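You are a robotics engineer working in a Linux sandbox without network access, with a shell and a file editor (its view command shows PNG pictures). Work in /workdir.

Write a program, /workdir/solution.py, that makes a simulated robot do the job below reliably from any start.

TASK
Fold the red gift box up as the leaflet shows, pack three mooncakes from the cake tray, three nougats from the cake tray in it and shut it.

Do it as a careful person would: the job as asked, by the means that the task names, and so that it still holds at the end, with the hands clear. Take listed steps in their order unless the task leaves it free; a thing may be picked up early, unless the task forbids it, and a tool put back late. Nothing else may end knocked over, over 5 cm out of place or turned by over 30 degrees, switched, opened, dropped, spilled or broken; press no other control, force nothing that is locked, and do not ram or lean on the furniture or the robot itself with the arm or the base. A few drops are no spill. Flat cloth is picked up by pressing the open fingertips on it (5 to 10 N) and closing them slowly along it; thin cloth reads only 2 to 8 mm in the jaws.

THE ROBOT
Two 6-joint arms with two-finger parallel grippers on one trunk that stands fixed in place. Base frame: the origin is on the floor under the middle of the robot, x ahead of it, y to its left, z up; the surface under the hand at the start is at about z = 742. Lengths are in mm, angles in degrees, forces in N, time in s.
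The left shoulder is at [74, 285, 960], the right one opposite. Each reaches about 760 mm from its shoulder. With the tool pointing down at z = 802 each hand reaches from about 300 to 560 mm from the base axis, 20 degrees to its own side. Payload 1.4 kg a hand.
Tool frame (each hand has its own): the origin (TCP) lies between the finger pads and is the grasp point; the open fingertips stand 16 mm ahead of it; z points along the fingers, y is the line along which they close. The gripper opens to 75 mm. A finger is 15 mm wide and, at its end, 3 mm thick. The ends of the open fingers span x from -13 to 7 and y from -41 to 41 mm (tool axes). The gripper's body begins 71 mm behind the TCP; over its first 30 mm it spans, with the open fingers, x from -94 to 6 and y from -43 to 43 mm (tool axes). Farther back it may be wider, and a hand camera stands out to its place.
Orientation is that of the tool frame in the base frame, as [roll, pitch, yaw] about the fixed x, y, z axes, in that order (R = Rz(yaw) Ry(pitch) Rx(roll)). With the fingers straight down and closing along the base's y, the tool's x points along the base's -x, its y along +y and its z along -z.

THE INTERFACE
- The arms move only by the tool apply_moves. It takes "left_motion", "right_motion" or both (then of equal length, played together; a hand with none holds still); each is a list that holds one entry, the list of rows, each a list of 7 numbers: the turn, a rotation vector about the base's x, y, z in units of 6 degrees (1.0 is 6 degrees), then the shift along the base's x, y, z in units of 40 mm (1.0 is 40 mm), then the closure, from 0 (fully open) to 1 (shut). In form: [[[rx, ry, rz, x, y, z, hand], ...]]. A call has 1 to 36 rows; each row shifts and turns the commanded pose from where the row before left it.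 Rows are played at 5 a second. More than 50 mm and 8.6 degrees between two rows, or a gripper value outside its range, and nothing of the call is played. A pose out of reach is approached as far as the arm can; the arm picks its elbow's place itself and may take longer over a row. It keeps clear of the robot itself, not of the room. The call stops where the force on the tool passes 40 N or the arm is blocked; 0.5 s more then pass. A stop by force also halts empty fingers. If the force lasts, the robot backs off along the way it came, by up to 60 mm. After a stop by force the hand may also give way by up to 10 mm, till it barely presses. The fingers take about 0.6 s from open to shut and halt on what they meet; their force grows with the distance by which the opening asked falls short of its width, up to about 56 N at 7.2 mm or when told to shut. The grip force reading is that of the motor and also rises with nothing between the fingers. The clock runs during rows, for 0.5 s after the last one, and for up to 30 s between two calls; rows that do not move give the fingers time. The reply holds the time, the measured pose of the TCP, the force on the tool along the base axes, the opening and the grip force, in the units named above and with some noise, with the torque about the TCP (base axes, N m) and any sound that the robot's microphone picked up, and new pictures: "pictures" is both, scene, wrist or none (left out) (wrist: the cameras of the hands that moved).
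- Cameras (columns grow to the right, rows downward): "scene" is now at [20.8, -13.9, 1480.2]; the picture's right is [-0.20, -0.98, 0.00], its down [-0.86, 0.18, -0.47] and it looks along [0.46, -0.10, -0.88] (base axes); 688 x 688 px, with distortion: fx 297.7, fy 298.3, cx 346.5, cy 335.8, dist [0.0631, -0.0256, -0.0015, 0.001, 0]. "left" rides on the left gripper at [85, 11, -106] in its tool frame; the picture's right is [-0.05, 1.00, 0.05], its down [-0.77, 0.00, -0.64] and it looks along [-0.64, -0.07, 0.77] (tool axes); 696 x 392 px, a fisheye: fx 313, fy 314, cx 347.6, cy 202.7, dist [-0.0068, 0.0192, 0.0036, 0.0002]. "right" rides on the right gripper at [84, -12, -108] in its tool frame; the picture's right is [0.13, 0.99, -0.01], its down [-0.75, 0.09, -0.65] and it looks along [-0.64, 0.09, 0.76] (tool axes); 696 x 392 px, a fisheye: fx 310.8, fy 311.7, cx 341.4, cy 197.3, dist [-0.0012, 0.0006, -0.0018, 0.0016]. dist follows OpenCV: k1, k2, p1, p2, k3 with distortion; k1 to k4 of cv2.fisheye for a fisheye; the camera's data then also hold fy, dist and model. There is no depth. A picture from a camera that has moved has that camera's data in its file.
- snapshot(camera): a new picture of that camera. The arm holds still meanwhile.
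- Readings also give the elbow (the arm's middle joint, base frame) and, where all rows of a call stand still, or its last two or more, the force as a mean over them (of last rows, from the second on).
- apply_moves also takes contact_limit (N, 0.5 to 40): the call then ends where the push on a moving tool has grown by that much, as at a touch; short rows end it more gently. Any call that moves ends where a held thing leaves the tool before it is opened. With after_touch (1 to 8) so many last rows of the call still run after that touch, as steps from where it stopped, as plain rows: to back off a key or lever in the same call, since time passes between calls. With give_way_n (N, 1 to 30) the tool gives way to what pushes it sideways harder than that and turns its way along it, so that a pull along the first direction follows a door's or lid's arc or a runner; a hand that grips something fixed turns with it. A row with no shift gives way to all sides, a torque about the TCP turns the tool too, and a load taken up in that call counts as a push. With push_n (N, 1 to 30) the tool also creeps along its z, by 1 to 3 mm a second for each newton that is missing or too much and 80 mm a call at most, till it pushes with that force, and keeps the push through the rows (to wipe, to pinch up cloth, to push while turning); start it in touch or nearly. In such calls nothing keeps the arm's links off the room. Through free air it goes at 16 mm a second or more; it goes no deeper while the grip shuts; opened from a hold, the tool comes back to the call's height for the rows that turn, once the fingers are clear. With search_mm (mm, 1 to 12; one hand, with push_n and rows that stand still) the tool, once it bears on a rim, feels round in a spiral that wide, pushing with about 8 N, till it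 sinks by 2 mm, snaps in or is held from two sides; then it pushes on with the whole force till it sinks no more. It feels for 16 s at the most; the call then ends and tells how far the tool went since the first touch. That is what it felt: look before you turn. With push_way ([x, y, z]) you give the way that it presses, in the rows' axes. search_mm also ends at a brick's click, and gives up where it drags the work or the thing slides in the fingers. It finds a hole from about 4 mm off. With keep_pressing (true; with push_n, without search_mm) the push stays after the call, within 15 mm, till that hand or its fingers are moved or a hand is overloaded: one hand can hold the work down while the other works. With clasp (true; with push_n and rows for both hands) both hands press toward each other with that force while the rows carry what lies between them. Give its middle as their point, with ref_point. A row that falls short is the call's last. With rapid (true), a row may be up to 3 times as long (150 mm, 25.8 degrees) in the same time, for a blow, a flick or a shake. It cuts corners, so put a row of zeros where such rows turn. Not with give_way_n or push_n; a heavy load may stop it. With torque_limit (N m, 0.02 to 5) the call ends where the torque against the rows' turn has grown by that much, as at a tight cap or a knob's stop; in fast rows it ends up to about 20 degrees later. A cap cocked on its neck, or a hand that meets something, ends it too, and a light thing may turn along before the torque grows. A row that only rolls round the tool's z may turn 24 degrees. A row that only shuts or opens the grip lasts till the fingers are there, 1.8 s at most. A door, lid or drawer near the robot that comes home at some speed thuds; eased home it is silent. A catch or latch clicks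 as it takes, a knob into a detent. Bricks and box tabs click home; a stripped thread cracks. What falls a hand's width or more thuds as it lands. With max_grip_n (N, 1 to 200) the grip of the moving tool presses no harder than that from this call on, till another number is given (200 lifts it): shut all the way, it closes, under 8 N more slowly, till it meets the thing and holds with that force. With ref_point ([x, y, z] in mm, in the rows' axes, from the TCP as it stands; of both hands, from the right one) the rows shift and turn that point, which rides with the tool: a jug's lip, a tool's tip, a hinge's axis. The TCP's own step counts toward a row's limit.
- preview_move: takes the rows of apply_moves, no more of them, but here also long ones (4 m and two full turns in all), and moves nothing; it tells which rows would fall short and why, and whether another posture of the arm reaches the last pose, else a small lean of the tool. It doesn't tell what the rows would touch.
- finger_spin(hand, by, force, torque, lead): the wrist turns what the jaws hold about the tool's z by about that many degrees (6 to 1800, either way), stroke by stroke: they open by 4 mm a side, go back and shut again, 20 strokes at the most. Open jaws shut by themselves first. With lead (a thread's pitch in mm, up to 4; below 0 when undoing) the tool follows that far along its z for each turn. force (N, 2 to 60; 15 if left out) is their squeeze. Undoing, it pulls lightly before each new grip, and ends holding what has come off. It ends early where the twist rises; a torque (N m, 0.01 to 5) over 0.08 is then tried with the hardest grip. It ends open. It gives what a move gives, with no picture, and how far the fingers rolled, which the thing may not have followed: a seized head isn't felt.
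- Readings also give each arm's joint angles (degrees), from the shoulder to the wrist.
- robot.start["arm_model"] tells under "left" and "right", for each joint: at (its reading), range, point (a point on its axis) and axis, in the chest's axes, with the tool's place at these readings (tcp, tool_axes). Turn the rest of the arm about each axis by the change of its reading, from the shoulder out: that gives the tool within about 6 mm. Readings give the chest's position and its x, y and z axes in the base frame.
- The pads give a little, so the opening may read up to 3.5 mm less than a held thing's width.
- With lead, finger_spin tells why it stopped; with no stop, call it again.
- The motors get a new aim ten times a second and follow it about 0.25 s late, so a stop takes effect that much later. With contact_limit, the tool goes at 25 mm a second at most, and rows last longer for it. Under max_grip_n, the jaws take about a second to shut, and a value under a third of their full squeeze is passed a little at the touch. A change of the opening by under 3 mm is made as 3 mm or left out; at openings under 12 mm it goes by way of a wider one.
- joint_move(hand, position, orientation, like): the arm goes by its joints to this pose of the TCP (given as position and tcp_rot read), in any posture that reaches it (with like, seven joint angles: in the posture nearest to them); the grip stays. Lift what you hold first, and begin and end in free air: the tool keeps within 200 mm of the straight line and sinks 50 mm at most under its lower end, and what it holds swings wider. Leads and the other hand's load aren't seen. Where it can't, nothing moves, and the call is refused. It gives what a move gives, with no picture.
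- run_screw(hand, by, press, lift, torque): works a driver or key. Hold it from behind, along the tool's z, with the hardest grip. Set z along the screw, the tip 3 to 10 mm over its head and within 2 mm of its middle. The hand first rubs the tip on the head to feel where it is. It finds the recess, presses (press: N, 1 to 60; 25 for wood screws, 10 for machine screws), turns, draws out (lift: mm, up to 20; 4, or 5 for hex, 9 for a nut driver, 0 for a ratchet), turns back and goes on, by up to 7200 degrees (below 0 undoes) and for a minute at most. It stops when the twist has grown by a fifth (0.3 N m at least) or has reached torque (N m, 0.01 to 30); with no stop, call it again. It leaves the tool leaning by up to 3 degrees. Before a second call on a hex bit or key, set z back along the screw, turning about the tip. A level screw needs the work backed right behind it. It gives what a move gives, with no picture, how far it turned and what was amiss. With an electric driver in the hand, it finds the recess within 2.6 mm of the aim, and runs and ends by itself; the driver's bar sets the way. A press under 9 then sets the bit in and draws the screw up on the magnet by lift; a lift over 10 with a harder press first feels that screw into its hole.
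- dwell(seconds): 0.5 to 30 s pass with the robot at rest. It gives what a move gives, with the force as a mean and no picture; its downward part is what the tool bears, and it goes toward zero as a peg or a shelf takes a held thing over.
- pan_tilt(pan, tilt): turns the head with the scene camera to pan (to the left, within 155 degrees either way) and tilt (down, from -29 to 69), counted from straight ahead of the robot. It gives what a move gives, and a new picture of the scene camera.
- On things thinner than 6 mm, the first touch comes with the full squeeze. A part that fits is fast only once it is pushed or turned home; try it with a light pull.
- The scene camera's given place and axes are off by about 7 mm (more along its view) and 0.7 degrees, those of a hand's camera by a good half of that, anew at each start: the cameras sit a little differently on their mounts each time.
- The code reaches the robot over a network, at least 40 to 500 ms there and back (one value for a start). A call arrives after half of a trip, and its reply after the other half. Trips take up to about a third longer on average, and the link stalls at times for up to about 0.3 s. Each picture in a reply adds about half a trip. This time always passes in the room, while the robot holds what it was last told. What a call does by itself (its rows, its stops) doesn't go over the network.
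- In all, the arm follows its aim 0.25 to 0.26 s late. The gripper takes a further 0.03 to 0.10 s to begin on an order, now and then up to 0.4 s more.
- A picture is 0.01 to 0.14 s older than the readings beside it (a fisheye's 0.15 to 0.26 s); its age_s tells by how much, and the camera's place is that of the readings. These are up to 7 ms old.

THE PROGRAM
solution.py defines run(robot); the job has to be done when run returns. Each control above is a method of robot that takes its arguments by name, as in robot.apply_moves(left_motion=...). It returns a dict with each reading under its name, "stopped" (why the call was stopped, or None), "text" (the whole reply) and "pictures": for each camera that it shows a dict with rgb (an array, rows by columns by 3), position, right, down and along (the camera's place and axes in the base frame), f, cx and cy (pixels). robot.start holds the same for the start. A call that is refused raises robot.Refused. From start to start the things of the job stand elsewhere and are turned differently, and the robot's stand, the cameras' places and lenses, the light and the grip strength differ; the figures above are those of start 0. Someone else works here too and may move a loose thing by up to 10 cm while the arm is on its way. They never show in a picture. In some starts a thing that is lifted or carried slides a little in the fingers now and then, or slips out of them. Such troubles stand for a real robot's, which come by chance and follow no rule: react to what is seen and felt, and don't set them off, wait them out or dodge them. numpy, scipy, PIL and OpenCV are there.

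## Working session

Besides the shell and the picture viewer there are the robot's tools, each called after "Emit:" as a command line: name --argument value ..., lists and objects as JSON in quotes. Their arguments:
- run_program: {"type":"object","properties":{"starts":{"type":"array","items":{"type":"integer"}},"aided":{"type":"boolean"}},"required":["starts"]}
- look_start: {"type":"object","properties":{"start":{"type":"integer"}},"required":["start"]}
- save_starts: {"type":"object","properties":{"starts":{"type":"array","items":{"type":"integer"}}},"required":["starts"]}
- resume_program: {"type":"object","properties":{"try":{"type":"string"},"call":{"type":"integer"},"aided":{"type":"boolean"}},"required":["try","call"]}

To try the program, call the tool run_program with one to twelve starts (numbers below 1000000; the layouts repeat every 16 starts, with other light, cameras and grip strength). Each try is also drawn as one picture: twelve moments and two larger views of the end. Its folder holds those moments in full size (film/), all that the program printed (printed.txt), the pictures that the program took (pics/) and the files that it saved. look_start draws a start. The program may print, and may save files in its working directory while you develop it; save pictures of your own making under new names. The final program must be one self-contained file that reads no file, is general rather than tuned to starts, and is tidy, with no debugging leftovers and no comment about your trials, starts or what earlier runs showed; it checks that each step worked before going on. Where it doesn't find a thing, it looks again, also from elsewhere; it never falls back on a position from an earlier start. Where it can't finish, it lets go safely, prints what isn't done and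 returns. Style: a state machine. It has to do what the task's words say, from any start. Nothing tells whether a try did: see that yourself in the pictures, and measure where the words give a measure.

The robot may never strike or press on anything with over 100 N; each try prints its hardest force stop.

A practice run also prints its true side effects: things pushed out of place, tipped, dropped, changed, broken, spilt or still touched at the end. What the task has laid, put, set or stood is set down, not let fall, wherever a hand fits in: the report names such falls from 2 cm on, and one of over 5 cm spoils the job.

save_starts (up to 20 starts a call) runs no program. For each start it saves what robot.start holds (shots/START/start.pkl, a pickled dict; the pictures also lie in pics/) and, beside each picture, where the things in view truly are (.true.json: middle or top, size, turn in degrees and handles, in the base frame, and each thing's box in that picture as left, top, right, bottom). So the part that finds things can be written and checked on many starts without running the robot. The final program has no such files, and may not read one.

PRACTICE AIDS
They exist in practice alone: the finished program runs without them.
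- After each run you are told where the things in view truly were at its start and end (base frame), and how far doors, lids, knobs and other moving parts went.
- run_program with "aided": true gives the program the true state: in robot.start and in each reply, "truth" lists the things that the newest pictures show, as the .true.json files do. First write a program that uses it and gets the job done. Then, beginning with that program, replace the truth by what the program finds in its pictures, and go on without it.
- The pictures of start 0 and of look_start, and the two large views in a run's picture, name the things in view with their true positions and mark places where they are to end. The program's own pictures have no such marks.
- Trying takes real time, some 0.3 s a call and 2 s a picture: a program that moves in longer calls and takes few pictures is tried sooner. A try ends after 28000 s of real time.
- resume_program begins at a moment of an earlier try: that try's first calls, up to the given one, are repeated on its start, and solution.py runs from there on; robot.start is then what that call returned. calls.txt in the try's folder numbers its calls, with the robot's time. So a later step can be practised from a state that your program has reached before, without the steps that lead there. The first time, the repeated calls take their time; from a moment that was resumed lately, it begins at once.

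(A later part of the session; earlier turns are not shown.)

View /workdir/tmp/a.png

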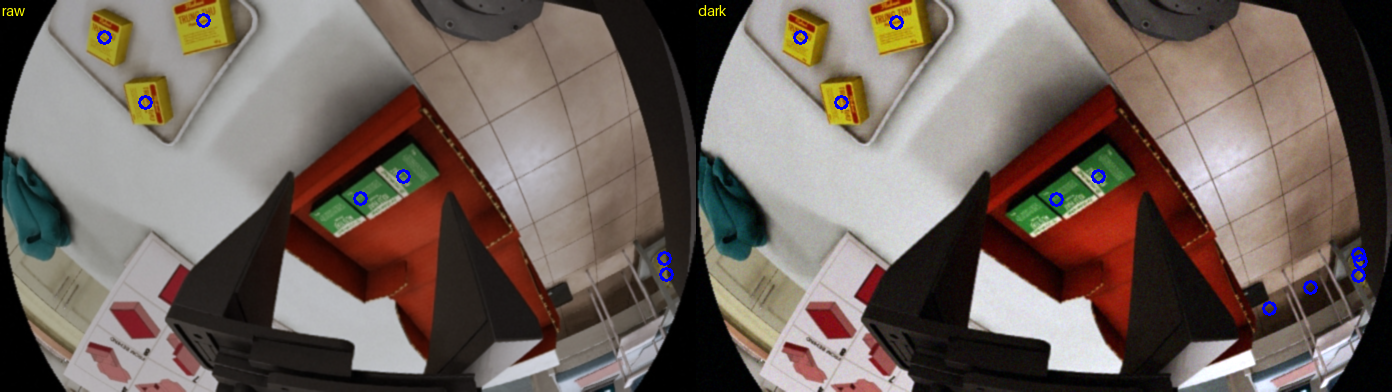

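Emit:
run_program --starts '[224,225,226,227,228,229,230,231,232,233,234,235]' --aided false

```text
start 224: the program ran to its end; ended at 1621 s after 671 calls; force stops 0; side effects: none; picture: runs/114_start224/film.png
truly, at the start (base frame, mm): red gift box middle [425.0, 126.0, 744.0], turned -20.0 degrees; mooncake middle [471.0, -344.0, 756.0], turned 10.0 degrees; red gift box inside top [425.0, 128.0, 745.0], turned -20.0 degrees; mooncake middle [358.0, -272.0, 756.0], turned 133.0 degrees; mooncake middle [450.0, -170.0, 756.0], turned 145.0 degrees; nougat middle [388.0, -362.0, 756.0], turned 123.0 degrees; nougat middle [361.0, -186.0, 756.0], turned -17.0 degrees; nougat middle [460.0, -261.0, 756.0], turned 31.0 degrees; red gift box left front ear middle [265.0, 66.0, 744.0], turned to -0.0 degrees (shut 90.0, open 0.0); red gift box inner wall middle [364.0, -35.0, 744.0], turned to -0.0 degrees (shut 90.0, open 0.0); red gift box wall top middle [375.0, -8.0, 744.0], turned to -0.0 degrees (shut 90.0, open 0.0); red gift box front wall middle [385.0, 20.0, 744.0], turned to -0.0 degrees (shut 90.0, open 0.0); red gift box left side middle [304.0, 171.0, 744.0], turned to 0.0 degrees (shut 90.0, open 0.0); cake tray middle [414.0, -260.0, 749.0], turned -167.0 degrees; red gift box right front ear middle [505.0, -24.0, 744.0], turned to 0.0 degrees (shut 90.0, open 0.0); red gift box left back ear middle [344.0, 277.0, 744.0], turned to 0.0 degrees (shut 90.0, open 0.0)
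truly, at the end (base frame, mm): 
truly, parts that move: red gift box left front ear turns from 90 (shut) to 0 (open) degrees: -0 at the start, -5.1 to 145 on the way, 89.6 at the end; red gift box inner wall turns from 90 (shut) to 0 (open) degrees: -0 at the start, -1.5 to 111.9 on the way, 95.2 at the end; red gift box wall top turns from 90 (shut) to 0 (open) degrees: -0 at the start, -0.9 to 84.2 on the way, 84 at the end; red gift box front wall turns from 90 (shut) to 0 (open) degrees: -0 at the start, -0 to 93.7 on the way, 89.5 at the end; red gift box left side turns from 90 (shut) to 0 (open) degrees: 0 at the start, 0 to 137.1 on the way, 89.5 at the end; red gift box right front ear turns from 90 (shut) to 0 (open) degrees: 0 at the start, -2 to 160.4 on the way, 89.6 at the end; red gift box left back ear turns from 90 (shut) to 0 (open) degrees: 0 at the start, -5 to 144.3 on the way, 89.6 at the end; red gift box left lid wing turns from 90 (shut) to 0 (open) degrees: 0 at the start, 0 to 151.8 on the way, 90 at the end

start 225: the program ran to its end; ended at 1690 s after 786 calls; force stops 0; side effects: none; picture: runs/114_start225/film.png
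truly, at the start (base frame, mm): red gift box middle [413.0, 233.0, 745.0], turned 19.0 degrees; mooncake middle [613.0, -84.0, 757.0], turned -177.0 degrees; red gift box inside top [412.0, 234.0, 746.0], turned 19.0 degrees; mooncake middle [491.0, -69.0, 757.0], turned 30.0 degrees; mooncake middle [554.0, -17.0, 757.0], turned -10.0 degrees; nougat middle [530.0, -161.0, 757.0], turned -153.0 degrees; nougat middle [466.0, -217.0, 757.0], turned 30.0 degrees; nougat middle [429.0, -140.0, 757.0], turned -101.0 degrees; red gift box left side middle [291.0, 192.0, 745.0], turned to 0.0 degrees (shut 90.0, open 0.0); red gift box left front ear middle [328.0, 85.0, 745.0], turned to -0.0 degrees (shut 90.0, open 0.0); red gift box front wall middle [449.0, 125.0, 745.0], turned to -0.0 degrees (shut 90.0, open 0.0); red gift box wall top middle [459.0, 97.0, 745.0], turned to -0.0 degrees (shut 90.0, open 0.0); red gift box left back ear middle [256.0, 298.0, 745.0], turned to 0.0 degrees (shut 90.0, open 0.0); red gift box back wall middle [377.0, 340.0, 745.0], turned to -0.0 degrees (shut 90.0, open 0.0); red gift box inner wall middle [468.0, 69.0, 745.0], turned to -0.0 degrees (shut 90.0, open 0.0); red gift box right side middle [534.0, 274.0, 745.0], turned to 0.0 degrees (shut 90.0, open 0.0)
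truly, at the end (base frame, mm): 
truly, parts that move: red gift box left side turns from 90 (shut) to 0 (open) degrees: 0 at the start, 0 to 136.9 on the way, 89.7 at the end; red gift box left front ear turns from 90 (shut) to 0 (open) degrees: -0 at the start, -4.6 to 143.7 on the way, 89.6 at the end; red gift box front wall turns from 90 (shut) to 0 (open) degrees: -0 at the start, -0 to 93 on the way, 89.6 at the end; red gift box wall top turns from 90 (shut) to 0 (open) degrees: -0 at the start, -0.5 to 81.4 on the way, 77.3 at the end; red gift box left back ear turns from 90 (shut) to 0 (open) degrees: 0 at the start, -4.6 to 138.9 on the way, 89.5 at the end; red gift box back wall turns from 90 (shut) to 0 (open) degrees: -0 at the start, -0.1 to 90 on the way, 87.8 at the end; red gift box inner wall turns from 90 (shut) to 0 (open) degrees: -0 at the start, -0.6 to 121.9 on the way, 101.7 at the end; red gift box right side turns from 90 (shut) to 0 (open) degrees: 0 at the start, 0 to 135.4 on the way, 89.7 at the end

start 226: the program ran to its end; ended at 2103 s after 889 calls; force stops 0; side effects: none; picture: runs/114_start226/film.png
truly, at the start (base frame, mm): red gift box middle [455.0, 239.0, 738.0], turned 15.0 degrees; mooncake middle [534.0, -30.0, 751.0], turned 173.0 degrees; red gift box inside top [455.0, 241.0, 740.0], turned 15.0 degrees; mooncake middle [472.0, -66.0, 751.0], turned 29.0 degrees; mooncake middle [390.0, -114.0, 751.0], turned 65.0 degrees; nougat middle [563.0, -131.0, 752.0], turned -143.0 degrees; nougat middle [435.0, -199.0, 752.0], turned -169.0 degrees; nougat middle [496.0, -143.0, 752.0], turned -146.0 degrees; red gift box left front ear middle [361.0, 98.0, 738.0], turned to -0.0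 degrees (shut 90.0, open 0.0); red gift box left side middle [332.0, 206.0, 738.0], turned to 0.0 degrees (shut 90.0, open 0.0); cake tray middle [484.0, -113.0, 743.0], turned -62.0 degrees; red gift box front wall middle [485.0, 130.0, 738.0], turned to -0.0 degrees (shut 90.0, open 0.0); red gift box left back ear middle [303.0, 315.0, 738.0], turned to 0.0 degrees (shut 90.0, open 0.0); red gift box wall top middle [492.0, 101.0, 738.0], turned to -0.0 degrees (shut 90.0, open 0.0); red gift box inner wall middle [500.0, 73.0, 738.0], turned to -0.0 degrees (shut 90.0, open 0.0); red gift box back wall middle [426.0, 349.0, 738.0], turned to -0.0 degrees (shut 90.0, open 0.0)
truly, at the end (base frame, mm): 
truly, parts that move: red gift box left front ear turns from 90 (shut) to 0 (open) degrees: -0 at the start, -1.1 to 143 on the way, 89.6 at the end; red gift box left side turns from 90 (shut) to 0 (open) degrees: 0 at the start, 0 to 136.2 on the way, 89.6 at the end; red gift box front wall turns from 90 (shut) to 0 (open) degrees: -0 at the start, -0 to 93.1 on the way, 89.6 at the end; red gift box left back ear turns from 90 (shut) to 0 (open) degrees: 0 at the start, -3.3 to 139 on the way, 89.5 at the end; red gift box wall top turns from 90 (shut) to 0 (open) degrees: -0 at the start, -0.8 to 80.9 on the way, 80.3 at the end; red gift box inner wall turns from 90 (shut) to 0 (open) degrees: -0 at the start, -1.6 to 121.6 on the way, 98.8 at the end; red gift box back wall turns from 90 (shut) to 0 (open) degrees: -0 at the start, -0.1 to 88.6 on the way, 87.7 at the end; red gift box left lid wing turns from 90 (shut) to 0 (open) degrees: 0 at the start, 0 to 154.7 on the way, 91.7 at the end
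crease lid: the hands have no room for this

start 227: the program ran to its end; ended at 1917 s after 927 calls; force stops 0; side effects: none; picture: runs/114_start227/film.png
truly, at the start (base frame, mm): red gift box middle [457.0, 242.0, 741.0], turned 30.0 degrees; mooncake middle [629.0, -216.0, 753.0], turned -156.0 degrees; red gift box inside top [457.0, 244.0, 743.0], turned 30.0 degrees; mooncake middle [628.0, -143.0, 753.0], turned -178.0 degrees; mooncake middle [621.0, -47.0, 753.0], turned 128.0 degrees; nougat middle [542.0, -139.0, 753.0], turned 7.0 degrees; nougat middle [548.0, -207.0, 753.0], turned -143.0 degrees; nougat middle [541.0, -35.0, 753.0], turned 8.0 degrees; red gift box left side middle [347.0, 178.0, 741.0], turned to 0.0 degrees (shut 90.0, open 0.0); red gift box left front ear middle [404.0, 80.0, 741.0], turned to -0.0 degrees (shut 90.0, open 0.0); red gift box left back ear middle [290.0, 275.0, 741.0], turned to 0.0 degrees (shut 90.0, open 0.0); red gift box front wall middle [515.0, 145.0, 741.0], turned to -0.0 degrees (shut 90.0, open 0.0); red gift box wall top middle [530.0, 119.0, 741.0], turned to -0.0 degrees (shut 90.0, open 0.0); red gift box inner wall middle [545.0, 93.0, 741.0], turned to 0.0 degrees (shut 90.0, open 0.0); red gift box back wall middle [400.0, 340.0, 741.0], turned to -0.0 degrees (shut 90.0, open 0.0); red gift box left lid wing middle [242.0, 377.0, 741.0], turned to 0.0 degrees (shut 90.0, open 0.0)
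truly, at the end (base frame, mm): red gift box middle [453.0, 128.0, 741.0], turned 13.0 degrees
truly, parts that move: red gift box left side turns from 90 (shut) to 0 (open) degrees: 0 at the start, 0 to 135 on the way, 86.1 at the end; red gift box left front ear turns from 90 (shut) to 0 (open) degrees: -0 at the start, -1.4 to 147.7 on the way, 89.4 at the end; red gift box left back ear turns from 90 (shut) to 0 (open) degrees: 0 at the start, -1.4 to 172 on the way, 172 at the end; red gift box front wall turns from 90 (shut) to 0 (open) degrees: -0 at the start, -0 to 92.9 on the way, 88.3 at the end; red gift box wall top turns from 90 (shut) to 0 (open) degrees: -0 at the start, -0 to 83.1 on the way, 53.2 at the end; red gift box inner wall turns from 90 (shut) to 0 (open) degrees: 0 at the start, 0 to 121.2 on the way, 95.5 at the end; red gift box back wall turns from 90 (shut) to 0 (open) degrees: -0 at the start, -0.1 to 69.3 on the way, 67.3 at the end; red gift box left lid wing turns from 90 (shut) to 0 (open) degrees: 0 at the start, 0 to 156.5 on the way, 107.3 at the end
raise back: the hands have no room for this
clear box: stopped in row 4 (right hand): the held thing left the tool; the commanded pose is now the measured one

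start 228: the program ran to its end; ended at 1378 s after 708 calls; force stops 1, the hardest at 40 N; side effects: none; picture: runs/114_start228/film.png
truly, at the start (base frame, mm): red gift box middle [476.0, 291.0, 751.0], turned 27.0 degrees; mooncake middle [488.0, 0.0, 765.0], turned 160.0 degrees; red gift box inside top [476.0, 292.0, 753.0], turned 27.0 degrees; mooncake middle [582.0, 12.0, 765.0], turned -34.0 degrees; mooncake middle [385.0, 14.0, 765.0], turned 105.0 degrees; nougat middle [403.0, -85.0, 764.0], turned 63.0 degrees; nougat middle [503.0, -77.0, 764.0], turned 35.0 degrees; nougat middle [583.0, -97.0, 764.0], turned -152.0 degrees; red gift box left side middle [362.0, 233.0, 751.0], turned to 0.0 degrees (shut 90.0, open 0.0); red gift box left front ear middle [413.0, 133.0, 751.0], turned to -0.0 degrees (shut 90.0, open 0.0); red gift box left back ear middle [311.0, 333.0, 751.0], turned to 0.0 degrees (shut 90.0, open 0.0); red gift box front wall middle [528.0, 190.0, 751.0], turned to -0.0 degrees (shut 90.0, open 0.0); red gift box back wall middle [425.0, 392.0, 751.0], turned to -0.0 degrees (shut 90.0, open 0.0); red gift box wall top middle [541.0, 163.0, 751.0], turned to -0.0 degrees (shut 90.0, open 0.0); red gift box left lid wing middle [270.0, 438.0, 751.0], turned to 0.0 degrees (shut 90.0, open 0.0); red gift box inner wall middle [554.0, 137.0, 751.0], turned to 0.0 degrees (shut 90.0, open 0.0)
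truly, at the end (base frame, mm): 
truly, parts that move: red gift box left side turns from 90 (shut) to 0 (open) degrees: 0 at the start, 0 to 135.5 on the way, 89.7 at the end; red gift box left front ear turns from 90 (shut) to 0 (open) degrees: -0 at the start, -2.2 to 146.2 on the way, 89.6 at the end; red gift box left back ear turns from 90 (shut) to 0 (open) degrees: 0 at the start, -1.3 to 140.8 on the way, 89.5 at the end; red gift box front wall turns from 90 (shut) to 0 (open) degrees: -0 at the start, -0 to 93.2 on the way, 89.5 at the end; red gift box back wall turns from 90 (shut) to 0 (open) degrees: -0 at the start, -0 to 88.4 on the way, 87.8 at the end; red gift box wall top turns from 90 (shut) to 0 (open) degrees: -0 at the start, -0 to 82.1 on the way, 81.6 at the end; red gift box left lid wing turns from 90 (shut) to 0 (open) degrees: 0 at the start, 0 to 159.2 on the way, 94.4 at the end; red gift box inner wall turns from 90 (shut) to 0 (open) degrees: 0 at the start, -1.6 to 122.1 on the way, 97.6 at the end
roll front: stopped in row 2 (left hand): the force on the tool passed its limit at 40 N (the readings are from after the stop); the commanded pose is now the measured one

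start 229: the program ran to its end; ended at 1565 s after 746 calls; force stops 0; side effects: none; picture: runs/114_start229/film.png
truly, at the start (base frame, mm): red gift box middle [379.0, 261.0, 747.0], turned 18.0 degrees; mooncake middle [483.0, -72.0, 759.0], turned -155.0 degrees; red gift box inside top [379.0, 262.0, 748.0], turned 18.0 degrees; mooncake middle [331.0, -15.0, 759.0], turned -87.0 degrees; mooncake middle [392.0, 14.0, 759.0], turned -72.0 degrees; nougat middle [346.0, -88.0, 759.0], turned -73.0 degrees; nougat middle [420.0, -83.0, 759.0], turned -156.0 degrees; nougat middle [488.0, 1.0, 759.0], turned -15.0 degrees; cake tray middle [414.0, -50.0, 751.0], turned 96.0 degrees; red gift box left front ear middle [293.0, 114.0, 747.0], turned to -0.0 degrees (shut 90.0, open 0.0); red gift box left side middle [257.0, 221.0, 747.0], turned to 0.0 degrees (shut 90.0, open 0.0); red gift box front wall middle [415.0, 153.0, 747.0], turned to -0.0 degrees (shut 90.0, open 0.0); red gift box inner wall middle [433.0, 97.0, 747.0], turned to -0.0 degrees (shut 90.0, open 0.0); red gift box wall top middle [424.0, 125.0, 747.0], turned to -0.0 degrees (shut 90.0, open 0.0); red gift box left back ear middle [222.0, 328.0, 747.0], turned to 0.0 degrees (shut 90.0, open 0.0); red gift box back wall middle [344.0, 368.0, 747.0], turned to -0.0 degrees (shut 90.0, open 0.0)
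truly, at the end (base frame, mm): 
truly, parts that move: red gift box left front ear turns from 90 (shut) to 0 (open) degrees: -0 at the start, -6.7 to 142.4 on the way, 89.6 at the end; red gift box left side turns from 90 (shut) to 0 (open) degrees: 0 at the start, 0 to 137.9 on the way, 89.7 at the end; red gift box front wall turns from 90 (shut) to 0 (open) degrees: -0 at the start, -0 to 92.7 on the way, 89.6 at the end; red gift box inner wall turns from 90 (shut) to 0 (open) degrees: -0 at the start, -1.5 to 122.6 on the way, 99 at the end; red gift box wall top turns from 90 (shut) to 0 (open) degrees: -0 at the start, -0 to 80.7 on the way, 80.1 at the end; red gift box left back ear turns from 90 (shut) to 0 (open) degrees: 0 at the start, -6.6 to 140 on the way, 89.5 at the end; red gift box back wall turns from 90 (shut) to 0 (open) degrees: -0 at the start, -0.1 to 89.9 on the way, 87.7 at the end; red gift box lid flap turns from 90 (shut) to 0 (open) degrees: -0 at the start, -0 to 141.8 on the way, 85.3 at the end
crease lid: a hand fell short of its goal

start 230: the program ran to its end; ended at 1471 s after 684 calls; force stops 1, the hardest at 40 N; side effects: none; picture: runs/114_start230/film.png
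truly, at the start (base frame, mm): red gift box middle [367.0, 220.0, 734.0], turned -1.0 degrees; mooncake middle [359.0, -197.0, 746.0], turned 176.0 degrees; red gift box inside top [367.0, 221.0, 735.0], turned -1.0 degrees; mooncake middle [436.0, -98.0, 746.0], turned 90.0 degrees; mooncake middle [449.0, -197.0, 746.0], turned -92.0 degrees; nougat middle [523.0, -215.0, 747.0], turned -173.0 degrees; nougat middle [347.0, -113.0, 747.0], turned -169.0 degrees; nougat middle [534.0, -131.0, 747.0], turned -40.0 degrees; red gift box front wall middle [365.0, 106.0, 734.0], turned to -0.0 degrees (shut 90.0, open 0.0); red gift box wall top middle [364.0, 76.0, 734.0], turned to -0.0 degrees (shut 90.0, open 0.0); red gift box inner wall middle [364.0, 47.0, 734.0], turned to -0.0 degrees (shut 90.0, open 0.0); red gift box left front ear middle [237.0, 109.0, 734.0], turned to -0.0 degrees (shut 90.0, open 0.0); red gift box left side middle [239.0, 222.0, 734.0], turned to 0.0 degrees (shut 90.0, open 0.0); red gift box right front ear middle [493.0, 105.0, 734.0], turned to 0.0 degrees (shut 90.0, open 0.0); red gift box right side middle [495.0, 217.0, 734.0], turned to 0.0 degrees (shut 90.0, open 0.0); red gift box back wall middle [369.0, 333.0, 734.0], turned to -0.0 degrees (shut 90.0, open 0.0)
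truly, at the end (base frame, mm): 
truly, parts that move: red gift box front wall turns from 90 (shut) to 0 (open) degrees: -0 at the start, -0 to 93.6 on the way, 89.5 at the end; red gift box wall top turns from 90 (shut) to 0 (open) degrees: -0 at the start, -0.3 to 85.1 on the way, 84 at the end; red gift box inner wall turns from 90 (shut) to 0 (open) degrees: -0 at the start, -0.2 to 119.3 on the way, 95.2 at the end; red gift box left front ear turns from 90 (shut) to 0 (open) degrees: -0 at the start, -1.5 to 140.6 on the way, 89.6 at the end; red gift box left side turns from 90 (shut) to 0 (open) degrees: 0 at the start, 0 to 135 on the way, 89.7 at the end; red gift box right front ear turns from 90 (shut) to 0 (open) degrees: 0 at the start, -3.3 to 157.4 on the way, 92.4 at the end; red gift box right side turns from 90 (shut) to 0 (open) degrees: 0 at the start, 0 to 136.2 on the way, 89.7 at the end; red gift box back wall turns from 90 (shut) to 0 (open) degrees: -0 at the start, -0.1 to 89.9 on the way, 87.8 at the end
roll front: stopped in row 1 (left hand): the force on the tool passed its limit at 40 N (the readings are from after the stop); the commanded pose is now the measured one

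start 231: the program ran to its end; ended at 1681 s after 727 calls; force stops 0; side effects: none; picture: runs/114_start231/film.png
truly, at the start (base frame, mm): red gift box middle [498.0, 117.0, 735.0], turned 17.0 degrees; mooncake middle [427.0, -273.0, 748.0], turned 32.0 degrees; red gift box inside top [498.0, 119.0, 736.0], turned 17.0 degrees; mooncake middle [536.0, -274.0, 748.0], turned 154.0 degrees; mooncake middle [471.0, -342.0, 748.0], turned 57.0 degrees; nougat middle [334.0, -332.0, 748.0], turned -15.0 degrees; nougat middle [482.0, -217.0, 748.0], turned -35.0 degrees; nougat middle [392.0, -404.0, 748.0], turned -10.0 degrees; red gift box left side middle [376.0, 79.0, 735.0], turned to 0.0 degrees (shut 90.0, open 0.0); red gift box left front ear middle [409.0, -28.0, 735.0], turned to -0.0 degrees (shut 90.0, open 0.0); red gift box left back ear middle [343.0, 187.0, 735.0], turned to 0.0 degrees (shut 90.0, open 0.0); cake tray middle [434.0, -308.0, 740.0], turned -51.0 degrees; red gift box front wall middle [532.0, 9.0, 735.0], turned to -0.0 degrees (shut 90.0, open 0.0); red gift box left lid wing middle [319.0, 297.0, 735.0], turned to 0.0 degrees (shut 90.0, open 0.0); red gift box wall top middle [541.0, -19.0, 735.0], turned to -0.0 degrees (shut 90.0, open 0.0); red gift box back wall middle [465.0, 226.0, 735.0], turned to -0.0 degrees (shut 90.0, open 0.0)
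truly, at the end (base frame, mm): 
truly, parts that move: red gift box left side turns from 90 (shut) to 0 (open) degrees: 0 at the start, 0 to 135.2 on the way, 89.5 at the end; red gift box left front ear turns from 90 (shut) to 0 (open) degrees: -0 at the start, -1.8 to 138.2 on the way, 89.6 at the end; red gift box left back ear turns from 90 (shut) to 0 (open) degrees: 0 at the start, -1.3 to 142.9 on the way, 89.5 at the end; red gift box front wall turns from 90 (shut) to 0 (open) degrees: -0 at the start, -0 to 93.9 on the way, 89.5 at the end; red gift box left lid wing turns from 90 (shut) to 0 (open) degrees: 0 at the start, 0 to 153.1 on the way, 90.9 at the end; red gift box wall top turns from 90 (shut) to 0 (open) degrees: -0 at the start, -0 to 81.6 on the way, 81.5 at the end; red gift box back wall turns from 90 (shut) to 0 (open) degrees: -0 at the start, -0.1 to 87.6 on the way, 87.6 at the end; red gift box lid turns from 90 (shut) to 0 (open) degrees: -0 at the start, -3.8 to 92.2 on the way, 91.4 at the end
take cake: stopped in row 3 (right hand): the held thing left the tool; the commanded pose is now the measured one

start 232: the program ran to its end; ended at 1514 s after 709 calls; force stops 0; side effects: none; picture: runs/114_start232/film.png
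truly, at the start (base frame, mm): red gift box middle [284.0, 386.0, 743.0], turned 5.0 degrees; mooncake middle [400.0, -37.0, 756.0], turned 130.0 degrees; red gift box inside top [283.0, 388.0, 744.0], turned 5.0 degrees; mooncake middle [338.0, -94.0, 756.0], turned -64.0 degrees; mooncake middle [419.0, 53.0, 756.0], turned 132.0 degrees; nougat middle [351.0, 23.0, 755.0], turned -23.0 degrees; nougat middle [470.0, -23.0, 755.0], turned 133.0 degrees; nougat middle [277.0, -24.0, 755.0], turned 50.0 degrees; red gift box right side middle [411.0, 397.0, 743.0], turned to 0.0 degrees (shut 90.0, open 0.0); red gift box right front ear middle [421.0, 285.0, 743.0], turned to 0.0 degrees (shut 90.0, open 0.0); red gift box front wall middle [293.0, 273.0, 743.0], turned to -0.0 degrees (shut 90.0, open 0.0); red gift box wall top middle [296.0, 243.0, 743.0], turned to -0.0 degrees (shut 90.0, open 0.0); red gift box inner wall middle [298.0, 214.0, 743.0], turned to -0.0 degrees (shut 90.0, open 0.0); red gift box right back ear middle [402.0, 509.0, 743.0], turned to 0.0 degrees (shut 90.0, open 0.0); red gift box back wall middle [274.0, 499.0, 743.0], turned to -0.0 degrees (shut 90.0, open 0.0); red gift box left side middle [156.0, 375.0, 743.0], turned to 0.0 degrees (shut 90.0, open 0.0)
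truly, at the end (base frame, mm): red gift box left back ear middle [319.0, 346.0, 770.0], turned to 89.5 degrees (shut 90.0, open 0.0); red gift box back wall middle [391.0, 348.0, 770.0], turned to 87.7 degrees (shut 90.0, open 0.0); red gift box left lid wing middle [293.0, 268.0, 772.0], turned to 91.9 degrees (shut 90.0, open 0.0); red gift box left side middle [287.0, 264.0, 770.0], turned to 89.7 degrees (shut 90.0, open 0.0)
truly, parts that move: red gift box right side turns from 90 (shut) to 0 (open) degrees: 0 at the start, 0 to 135.3 on the way, 89.7 at the end; red gift box right front ear turns from 90 (shut) to 0 (open) degrees: 0 at the start, -2 to 142.3 on the way, 89.6 at the end; red gift box front wall turns from 90 (shut) to 0 (open) degrees: -0 at the start, -0 to 93.7 on the way, 89.5 at the end; red gift box wall top turns from 90 (shut) to 0 (open) degrees: -0 at the start, -0.1 to 82.8 on the way, 82.3 at the end; red gift box inner wall turns from 90 (shut) to 0 (open) degrees: -0 at the start, -1.3 to 121.1 on the way, 96.8 at the end; red gift box right back ear turns from 90 (shut) to 0 (open) degrees: 0 at the start, -1.9 to 151.6 on the way, 88.7 at the end; red gift box back wall turns from 90 (shut) to 0 (open) degrees: -0 at the start, -0.1 to 90 on the way, 87.7 at the end; red gift box left side turns from 90 (shut) to 0 (open) degrees: 0 at the start, 0 to 136.5 on the way, 89.7 at the end

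start 233: the program ran to its end; ended at 1474 s after 701 calls; force stops 0; side effects: none; picture: runs/114_start233/film.png
truly, at the start (base frame, mm): red gift box middle [445.0, 306.0, 733.0], turned 6.0 degrees; mooncake middle [436.0, -98.0, 746.0], turned 127.0 degrees; red gift box inside top [445.0, 308.0, 735.0], turned 6.0 degrees; mooncake middle [357.0, -121.0, 746.0], turned -44.0 degrees; mooncake middle [509.0, -75.0, 746.0], turned 124.0 degrees; nougat middle [409.0, 7.0, 747.0], turned 69.0 degrees; nougat middle [342.0, -28.0, 747.0], turned 80.0 degrees; nougat middle [520.0, 20.0, 747.0], turned -72.0 degrees; red gift box left front ear middle [329.0, 182.0, 733.0], turned to -0.0 degrees (shut 90.0, open 0.0); red gift box left side middle [318.0, 294.0, 733.0], turned to 0.0 degrees (shut 90.0, open 0.0); red gift box front wall middle [456.0, 194.0, 733.0], turned to -0.0 degrees (shut 90.0, open 0.0); red gift box wall top middle [459.0, 164.0, 733.0], turned to -0.0 degrees (shut 90.0, open 0.0); red gift box inner wall middle [462.0, 135.0, 733.0], turned to 0.0 degrees (shut 90.0, open 0.0); red gift box left back ear middle [307.0, 406.0, 733.0], turned to 0.0 degrees (shut 90.0, open 0.0); red gift box back wall middle [434.0, 419.0, 733.0], turned to -0.0 degrees (shut 90.0, open 0.0); red gift box right front ear middle [584.0, 207.0, 733.0], turned to -0.0 degrees (shut 90.0, open 0.0)
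truly, at the end (base frame, mm): 
truly, parts that move: red gift box left front ear turns from 90 (shut) to 0 (open) degrees: -0 at the start, -1.2 to 128.2 on the way, 89.6 at the end; red gift box left side turns from 90 (shut) to 0 (open) degrees: 0 at the start, 0 to 136 on the way, 89.6 at the end; red gift box front wall turns from 90 (shut) to 0 (open) degrees: -0 at the start, -0 to 95.9 on the way, 89.5 at the end; red gift box wall top turns from 90 (shut) to 0 (open) degrees: -0 at the start, -0.6 to 81.3 on the way, 80.9 at the end; red gift box inner wall turns from 90 (shut) to 0 (open) degrees: 0 at the start, -1.5 to 118.5 on the way, 98.2 at the end; red gift box left back ear turns from 90 (shut) to 0 (open) degrees: 0 at the start, -3.1 to 143.9 on the way, 89.5 at the end; red gift box back wall turns from 90 (shut) to 0 (open) degrees: -0 at the start, -0 to 88.9 on the way, 88.3 at the end; red gift box right front ear turns from 90 (shut) to 0 (open) degrees: -0 at the start, -3.3 to 161.8 on the way, 89.6 at the end

start 234: the program ran to its end; ended at 1581 s after 720 calls; force stops 0; side effects: none; picture: runs/114_start234/film.png
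truly, at the start (base frame, mm): red gift box middle [415.0, 233.0, 734.0], turned -10.0 degrees; mooncake middle [451.0, -131.0, 746.0], turned 131.0 degrees; red gift box inside top [416.0, 235.0, 735.0], turned -10.0 degrees; mooncake middle [532.0, -129.0, 746.0], turned -103.0 degrees; mooncake middle [324.0, -192.0, 746.0], turned -1.0 degrees; nougat middle [414.0, -199.0, 747.0], turned 136.0 degrees; nougat middle [362.0, -130.0, 747.0], turned -172.0 degrees; nougat middle [491.0, -221.0, 747.0], turned 3.0 degrees; red gift box left front ear middle [270.0, 144.0, 734.0], turned to -0.0 degrees (shut 90.0, open 0.0); red gift box wall top middle [391.0, 92.0, 734.0], turned to -0.0 degrees (shut 90.0, open 0.0); red gift box front wall middle [396.0, 122.0, 734.0], turned to -0.0 degrees (shut 90.0, open 0.0); red gift box inner wall middle [386.0, 63.0, 734.0], turned to 0.0 degrees (shut 90.0, open 0.0); cake tray middle [433.0, -165.0, 738.0], turned -100.0 degrees; red gift box left side middle [289.0, 255.0, 734.0], turned to 0.0 degrees (shut 90.0, open 0.0); red gift box right front ear middle [522.0, 101.0, 734.0], turned to -0.0 degrees (shut 90.0, open 0.0); red gift box right side middle [542.0, 211.0, 734.0], turned to 0.0 degrees (shut 90.0, open 0.0)
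truly, at the end (base frame, mm): 
truly, parts that move: red gift box left front ear turns from 90 (shut) to 0 (open) degrees: -0 at the start, -3.9 to 142 on the way, 89.6 at the end; red gift box wall top turns from 90 (shut) to 0 (open) degrees: -0 at the start, -0 to 80.4 on the way, 79.4 at the end; red gift box front wall turns from 90 (shut) to 0 (open) degrees: -0 at the start, -0 to 93.1 on the way, 89.6 at the end; red gift box inner wall turns from 90 (shut) to 0 (open) degrees: 0 at the start, -1.6 to 123.5 on the way, 99.7 at the end; red gift box left side turns from 90 (shut) to 0 (open) degrees: 0 at the start, 0 to 136.5 on the way, 89.7 at the end; red gift box right front ear turns from 90 (shut) to 0 (open) degrees: -0 at the start, -1.4 to 152.2 on the way, 89.6 at the end; red gift box right side turns from 90 (shut) to 0 (open) degrees: 0 at the start, 0 to 134.9 on the way, 89.7 at the end; red gift box left lid wing turns from 90 (shut) to 0 (open) degrees: 0 at the start, 0 to 155.1 on the way, 92.1 at the end

start 235: the program ran to its end; ended at 1838 s after 899 calls; force stops 0; side effects: none; picture: runs/114_start235/film.png
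truly, at the start (base frame, mm): red gift box middle [393.0, 360.0, 751.0], turned 4.0 degrees; mooncake middle [362.0, -99.0, 764.0], turned -88.0 degrees; red gift box inside top [393.0, 362.0, 752.0], turned 4.0 degrees; mooncake middle [480.0, 5.0, 764.0], turned 105.0 degrees; mooncake middle [487.0, -102.0, 764.0], turned -98.0 degrees; nougat middle [416.0, -40.0, 764.0], turned -150.0 degrees; nougat middle [409.0, -169.0, 764.0], turned -180.0 degrees; nougat middle [540.0, -51.0, 764.0], turned 157.0 degrees; red gift box left front ear middle [273.0, 239.0, 751.0], turned to -0.0 degrees (shut 90.0, open 0.0); red gift box front wall middle [401.0, 247.0, 751.0], turned to -0.0 degrees (shut 90.0, open 0.0); cake tray middle [453.0, -72.0, 755.0], turned -48.0 degrees; red gift box wall top middle [403.0, 218.0, 751.0], turned to -0.0 degrees (shut 90.0, open 0.0); red gift box inner wall middle [405.0, 188.0, 751.0], turned to -0.0 degrees (shut 90.0, open 0.0); red gift box left side middle [265.0, 351.0, 751.0], turned to 0.0 degrees (shut 90.0, open 0.0); red gift box right front ear middle [529.0, 257.0, 751.0], turned to 0.0 degrees (shut 90.0, open 0.0); red gift box left back ear middle [257.0, 463.0, 751.0], turned to 0.0 degrees (shut 90.0, open 0.0)
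truly, at the end (base frame, mm): red gift box middle [359.0, 181.0, 751.0], turned 14.0 degrees
truly, parts that move: red gift box left front ear turns from 90 (shut) to 0 (open) degrees: -0 at the start, -8 to 139.6 on the way, 89.6 at the end; red gift box front wall turns from 90 (shut) to 0 (open) degrees: -0 at the start, -0 to 92.6 on the way, 89.6 at the end; red gift box wall top turns from 90 (shut) to 0 (open) degrees: -0 at the start, -0.4 to 79.7 on the way, 79.1 at the end; red gift box inner wall turns from 90 (shut) to 0 (open) degrees: -0 at the start, -0.2 to 123 on the way, 99.9 at the end; red gift box left side turns from 90 (shut) to 0 (open) degrees: 0 at the start, 0 to 138.5 on the way, 89.7 at the end; red gift box right front ear turns from 90 (shut) to 0 (open) degrees: 0 at the start, -4 to 153.8 on the way, 106.4 at the end; red gift box left back ear turns from 90 (shut) to 0 (open) degrees: 0 at the start, -8 to 140 on the way, 89.5 at the end; red gift box left lid wing turns from 90 (shut) to 0 (open) degrees: 0 at the start, 0 to 154 on the way, 91.2 at the end
take cake: stopped in row 3 (right hand): the held thing left the tool; the commanded pose is now the measured one
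```

View /workdir/runs/114_start227/film.png

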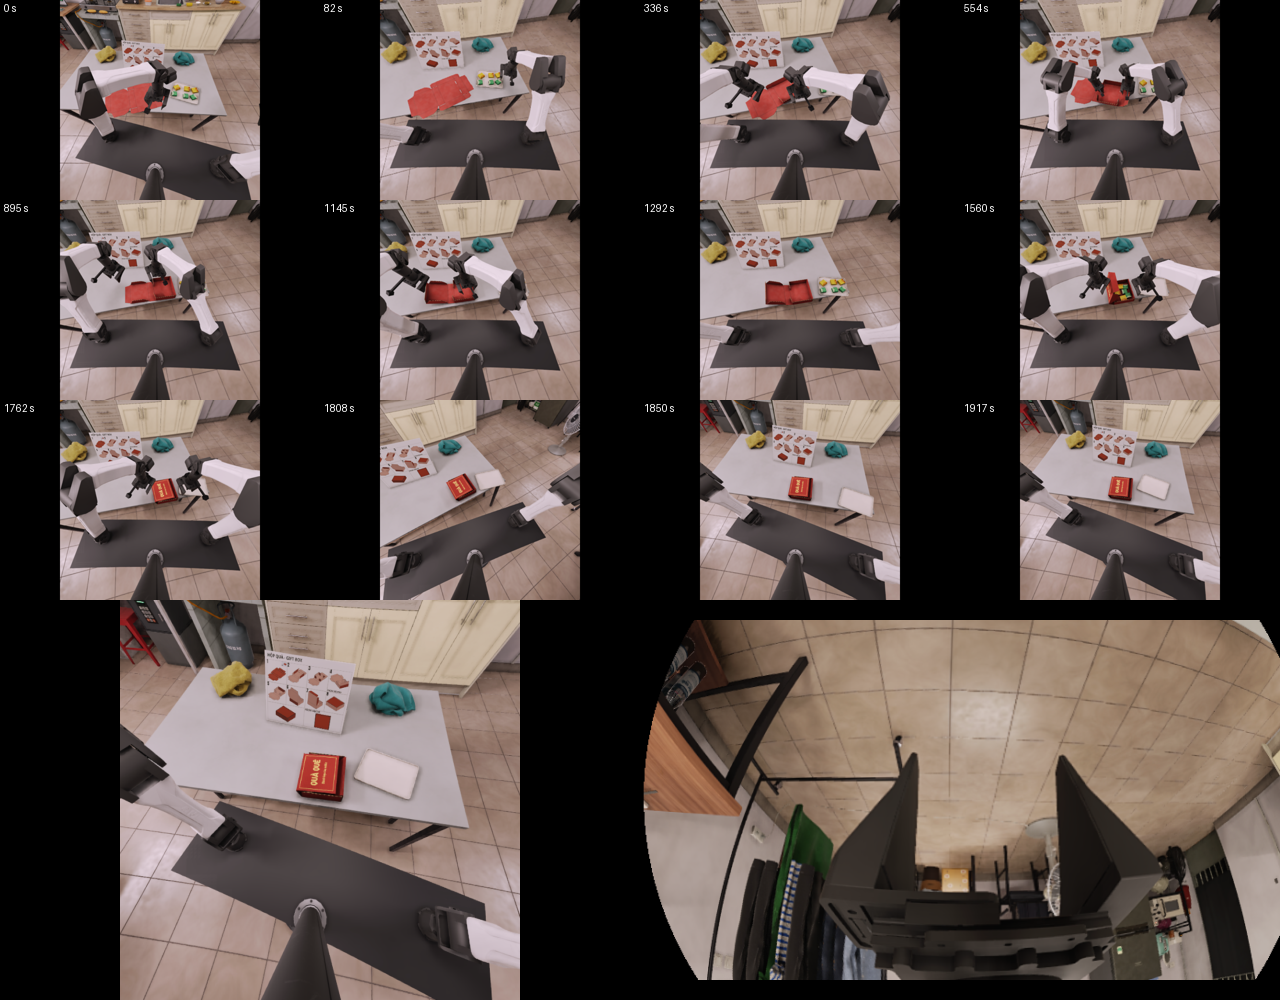

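```bash
cd /workdir; cat dev/ver.py dev/ver2.py dev/mont.py; ls runs/114_start227/pics/*.png | sed 's/.*\///;s/.png//;s/_\(.\).*/\1/' | tr '\n' ' '
```

```text
"""montages for a final-build run: last wrist view before the lid goes down; last wrist views"""
import sys,glob,os,json,numpy as np,cv2
from PIL import Image,ImageDraw
run=sys.argv[1]
ds=sorted(glob.glob(f'runs/{run}_start*'))
A=[];B=[];Cc=[]
def lab(im,t):
    ImageDraw.Draw(im).text((3,3),t,fill=(255,255,0)); return im
def redbox(im,half):
    a=np.asarray(im).astype(float)
    m=((a[...,0]>1.9*a[...,1])&(a[...,0]>1.9*a[...,2])&(a[...,0]>50)).astype(np.uint8)
    m=cv2.morphologyEx(m,cv2.MORPH_CLOSE,np.ones((7,7)))
    n,l,s,c=cv2.connectedComponentsWithStats(m)
    k=1+np.argmax(s[1:,4]); x,y=c[k]
    return im.crop((int(x-half),int(y-half),int(x+half),int(y+half)))
for d in ds:
    p=sorted(glob.glob(d+'/pics/*.png'),key=lambda f:int(os.path.basename(f).split('_')[0]))
    n=[int(os.path.basename(f).split('_')[0]) for f in p]
    # last gap of >=24 calls that ends in a scene picture = shutting the lid
    ks=[i for i in range(len(p)-1) if n[i+1]-n[i]>=24 and 'scene' in p[i+1]]
    k=ks[-1]
    t=d[-3:]
    A.append(lab(Image.open(p[k-2]).convert('RGB').crop((130,0,560,330)),t+' '+os.path.basename(p[k-2])))
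    sc=[f for f in p if 'scene' in f][-1]
    row=[lab(redbox(Image.open(f).convert('RGB'),h).resize((260,260),Image.LANCZOS),t+' '+os.path.basename(f)) for f,h in ((sc,60),(p[-2],110),(p[-1],110))]
    im=Image.new('RGB',(780,260))
    for i,r in enumerate(row): im.paste(r,(260*i,0))
    B.append(im)
def grid(L,c,f):
    w,h=L[0].size
    im=Image.new('RGB',(w*c,h*((len(L)+c-1)//c)))
    for i,x in enumerate(L): im.paste(x,(w*(i%c),h*(i//c)))
    im.save(f)
grid(A,4,'tmp/a.png');grid(B,2,'tmp/b.png')
import sys,glob
from PIL import Image,ImageDraw
ds=sorted(glob.glob(f'runs/{sys.argv[1]}_start*'))
im=Image.new('RGB',(1600,1200))
for i,d in enumerate(ds):
    x=Image.open(sorted(glob.glob(d+'/film/*'))[-1]).convert('RGB').crop((120,0,520,400))
    ImageDraw.Draw(x).text((3,3),d[-3:],fill=(255,0,255))
    im.paste(x,(400*(i%4),400*(i//4)))
im.save('tmp/a.png')
import sys
from PIL import Image,ImageDraw
d=sys.argv[1]; r,s=d.split('.')
L=[]
for n in sys.argv[2:]:
    im=Image.open(f'runs/{r}_start{s}/pics/{n}.png').convert('RGB')
    if 'scene' in n: im=im.crop((0,100,696,492))
    ImageDraw.Draw(im).text((3,3),n,fill=(255,0,255)); L.append(im)
c=2;w,h=696,392
im=Image.new('RGB',(w*c,h*((len(L)+1)//2)))
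for i,x in enumerate(L): im.paste(x,(w*(i%c),h*(i//c)))
im.save('tmp/a.png')
000l 000r 000s 003s 004s 007l 008s 010l 012s 015l 016s 018l 020s 023r 024s 026r 028s 031r 032s 034r 036s 039s 040s 043r 046r 066r 069l 082s 083l 084r 086r 087l 124s 125l 126r 128l 129r 159s 160l 161r 163l 164r 183s 184l 185r 187l 188r 208s 209l 210r 212r 213l 231s 232l 233r 235l 236r 247s 248l 249r 251l 252r 265s 266l 267r 269r 270l 288s 289l 290r 292r 293l 327s 328l 329r 331r 332l 377s 378l 379r 381l 382r 393s 394l 395r 397l 406s 407l 408r 410r 411l 445s 446l 447r 449l 450r 474s 475l 476r 478l 479r 512s 513l 514r 516l 527s 528l 529r 531l 532r 552s 553l 554r 559s 560l 561r 563l 564r 583s 584l 585r 587l 588r 606s 607l 608r 610l 611r 629s 630l 631r 633l 644s 645l 646r 648s 649s 651r 653r 665r 669r 671r 673r 686r 691r 693r 695r 707r 711r 713r 715r 726r 730r 732r 735r 747r 751r 753r 755r 766r 770r 772l 773r 801s 803s 804l 805r 807l 808r 835s 837s 838l 839r 841l 842r 870s 872s 873l 874r 876l 877r 905s 907s 908l 909r 911s 912s 914r 922s 923l 924r 926s 927s 929r 943s 944l 945r 947s 948s 950r 952r 969r 971r 973s 974l 975r 
```

```bash
cd /workdir && python dev/mont.py 114.227 232_left 289_left 378_left 446_left 553_left 607_left 630_left 645_left
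```

```text
(no output)
```

View /workdir/tmp/a.png

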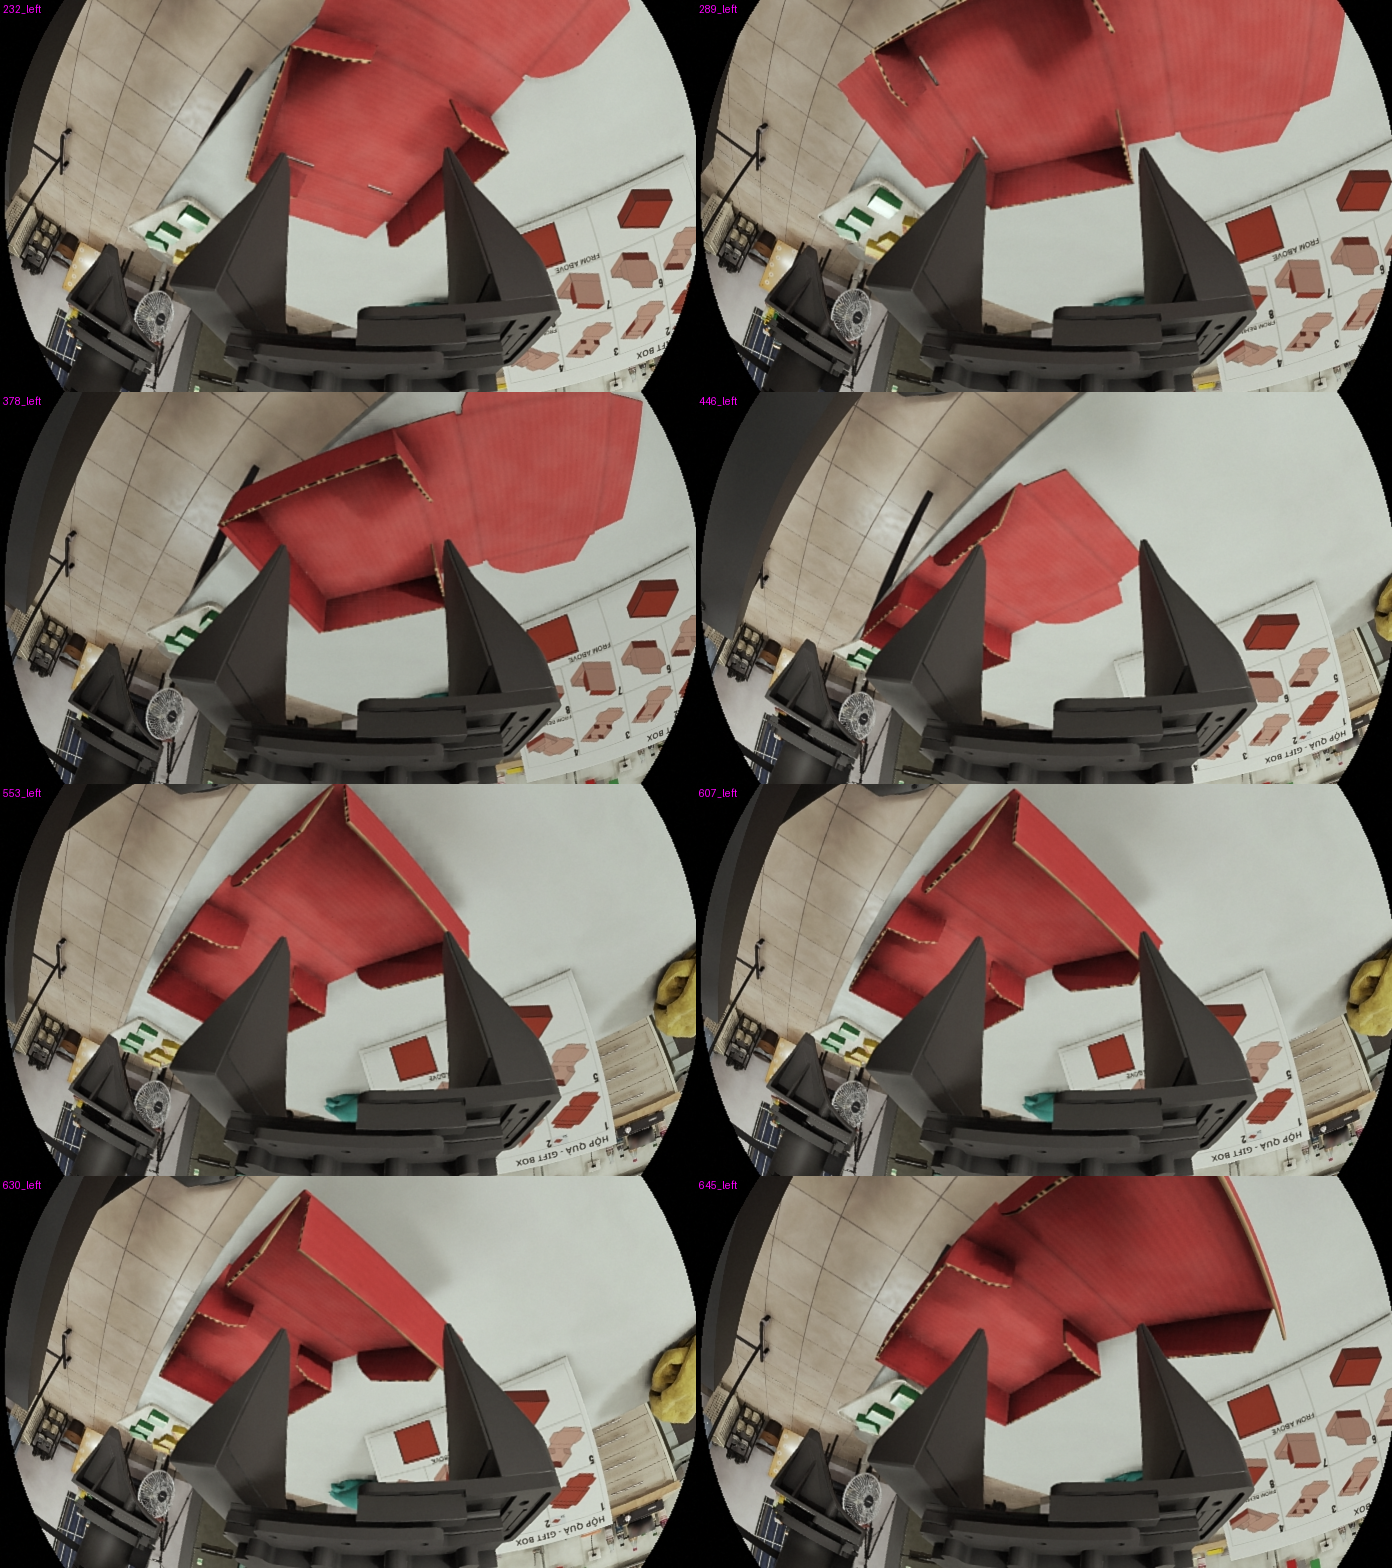

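```bash
cd /workdir && python dev/mont.py 114.227 770_right 773_right 804_left 805_right 838_left 839_right 908_left 909_right; sed -n '725,765p' runs/114_start227/calls.txt | awk '{printf "%s:%s ",$1,$2}'
```

```text
725:1501.0 726:1502.6 727:1503.5 728:1504.4 729:1506.3 730:1508.2 731:1511.0 732:1512.7 733:1514.3 734:1515.6 735:1517.1 736:1518.4 737:1523.1 738:1526.2 739:1527.6 740:1528.7 741:1529.9 742:1531.0 743:1533.3 744:1535.1 745:1536.8 746:1538.4 747:1540.1 748:1542.0 749:1548.8 750:1550.8 751:1554.5 752:1554.8 753:1559.6 754:1559.8 755:1560.2 756:1560.6 757:1567.5 758:1567.7 759:1568.0 760:1569.6 761:1570.5 762:1571.4 763:1573.3 764:1575.2 765:1577.1 
```

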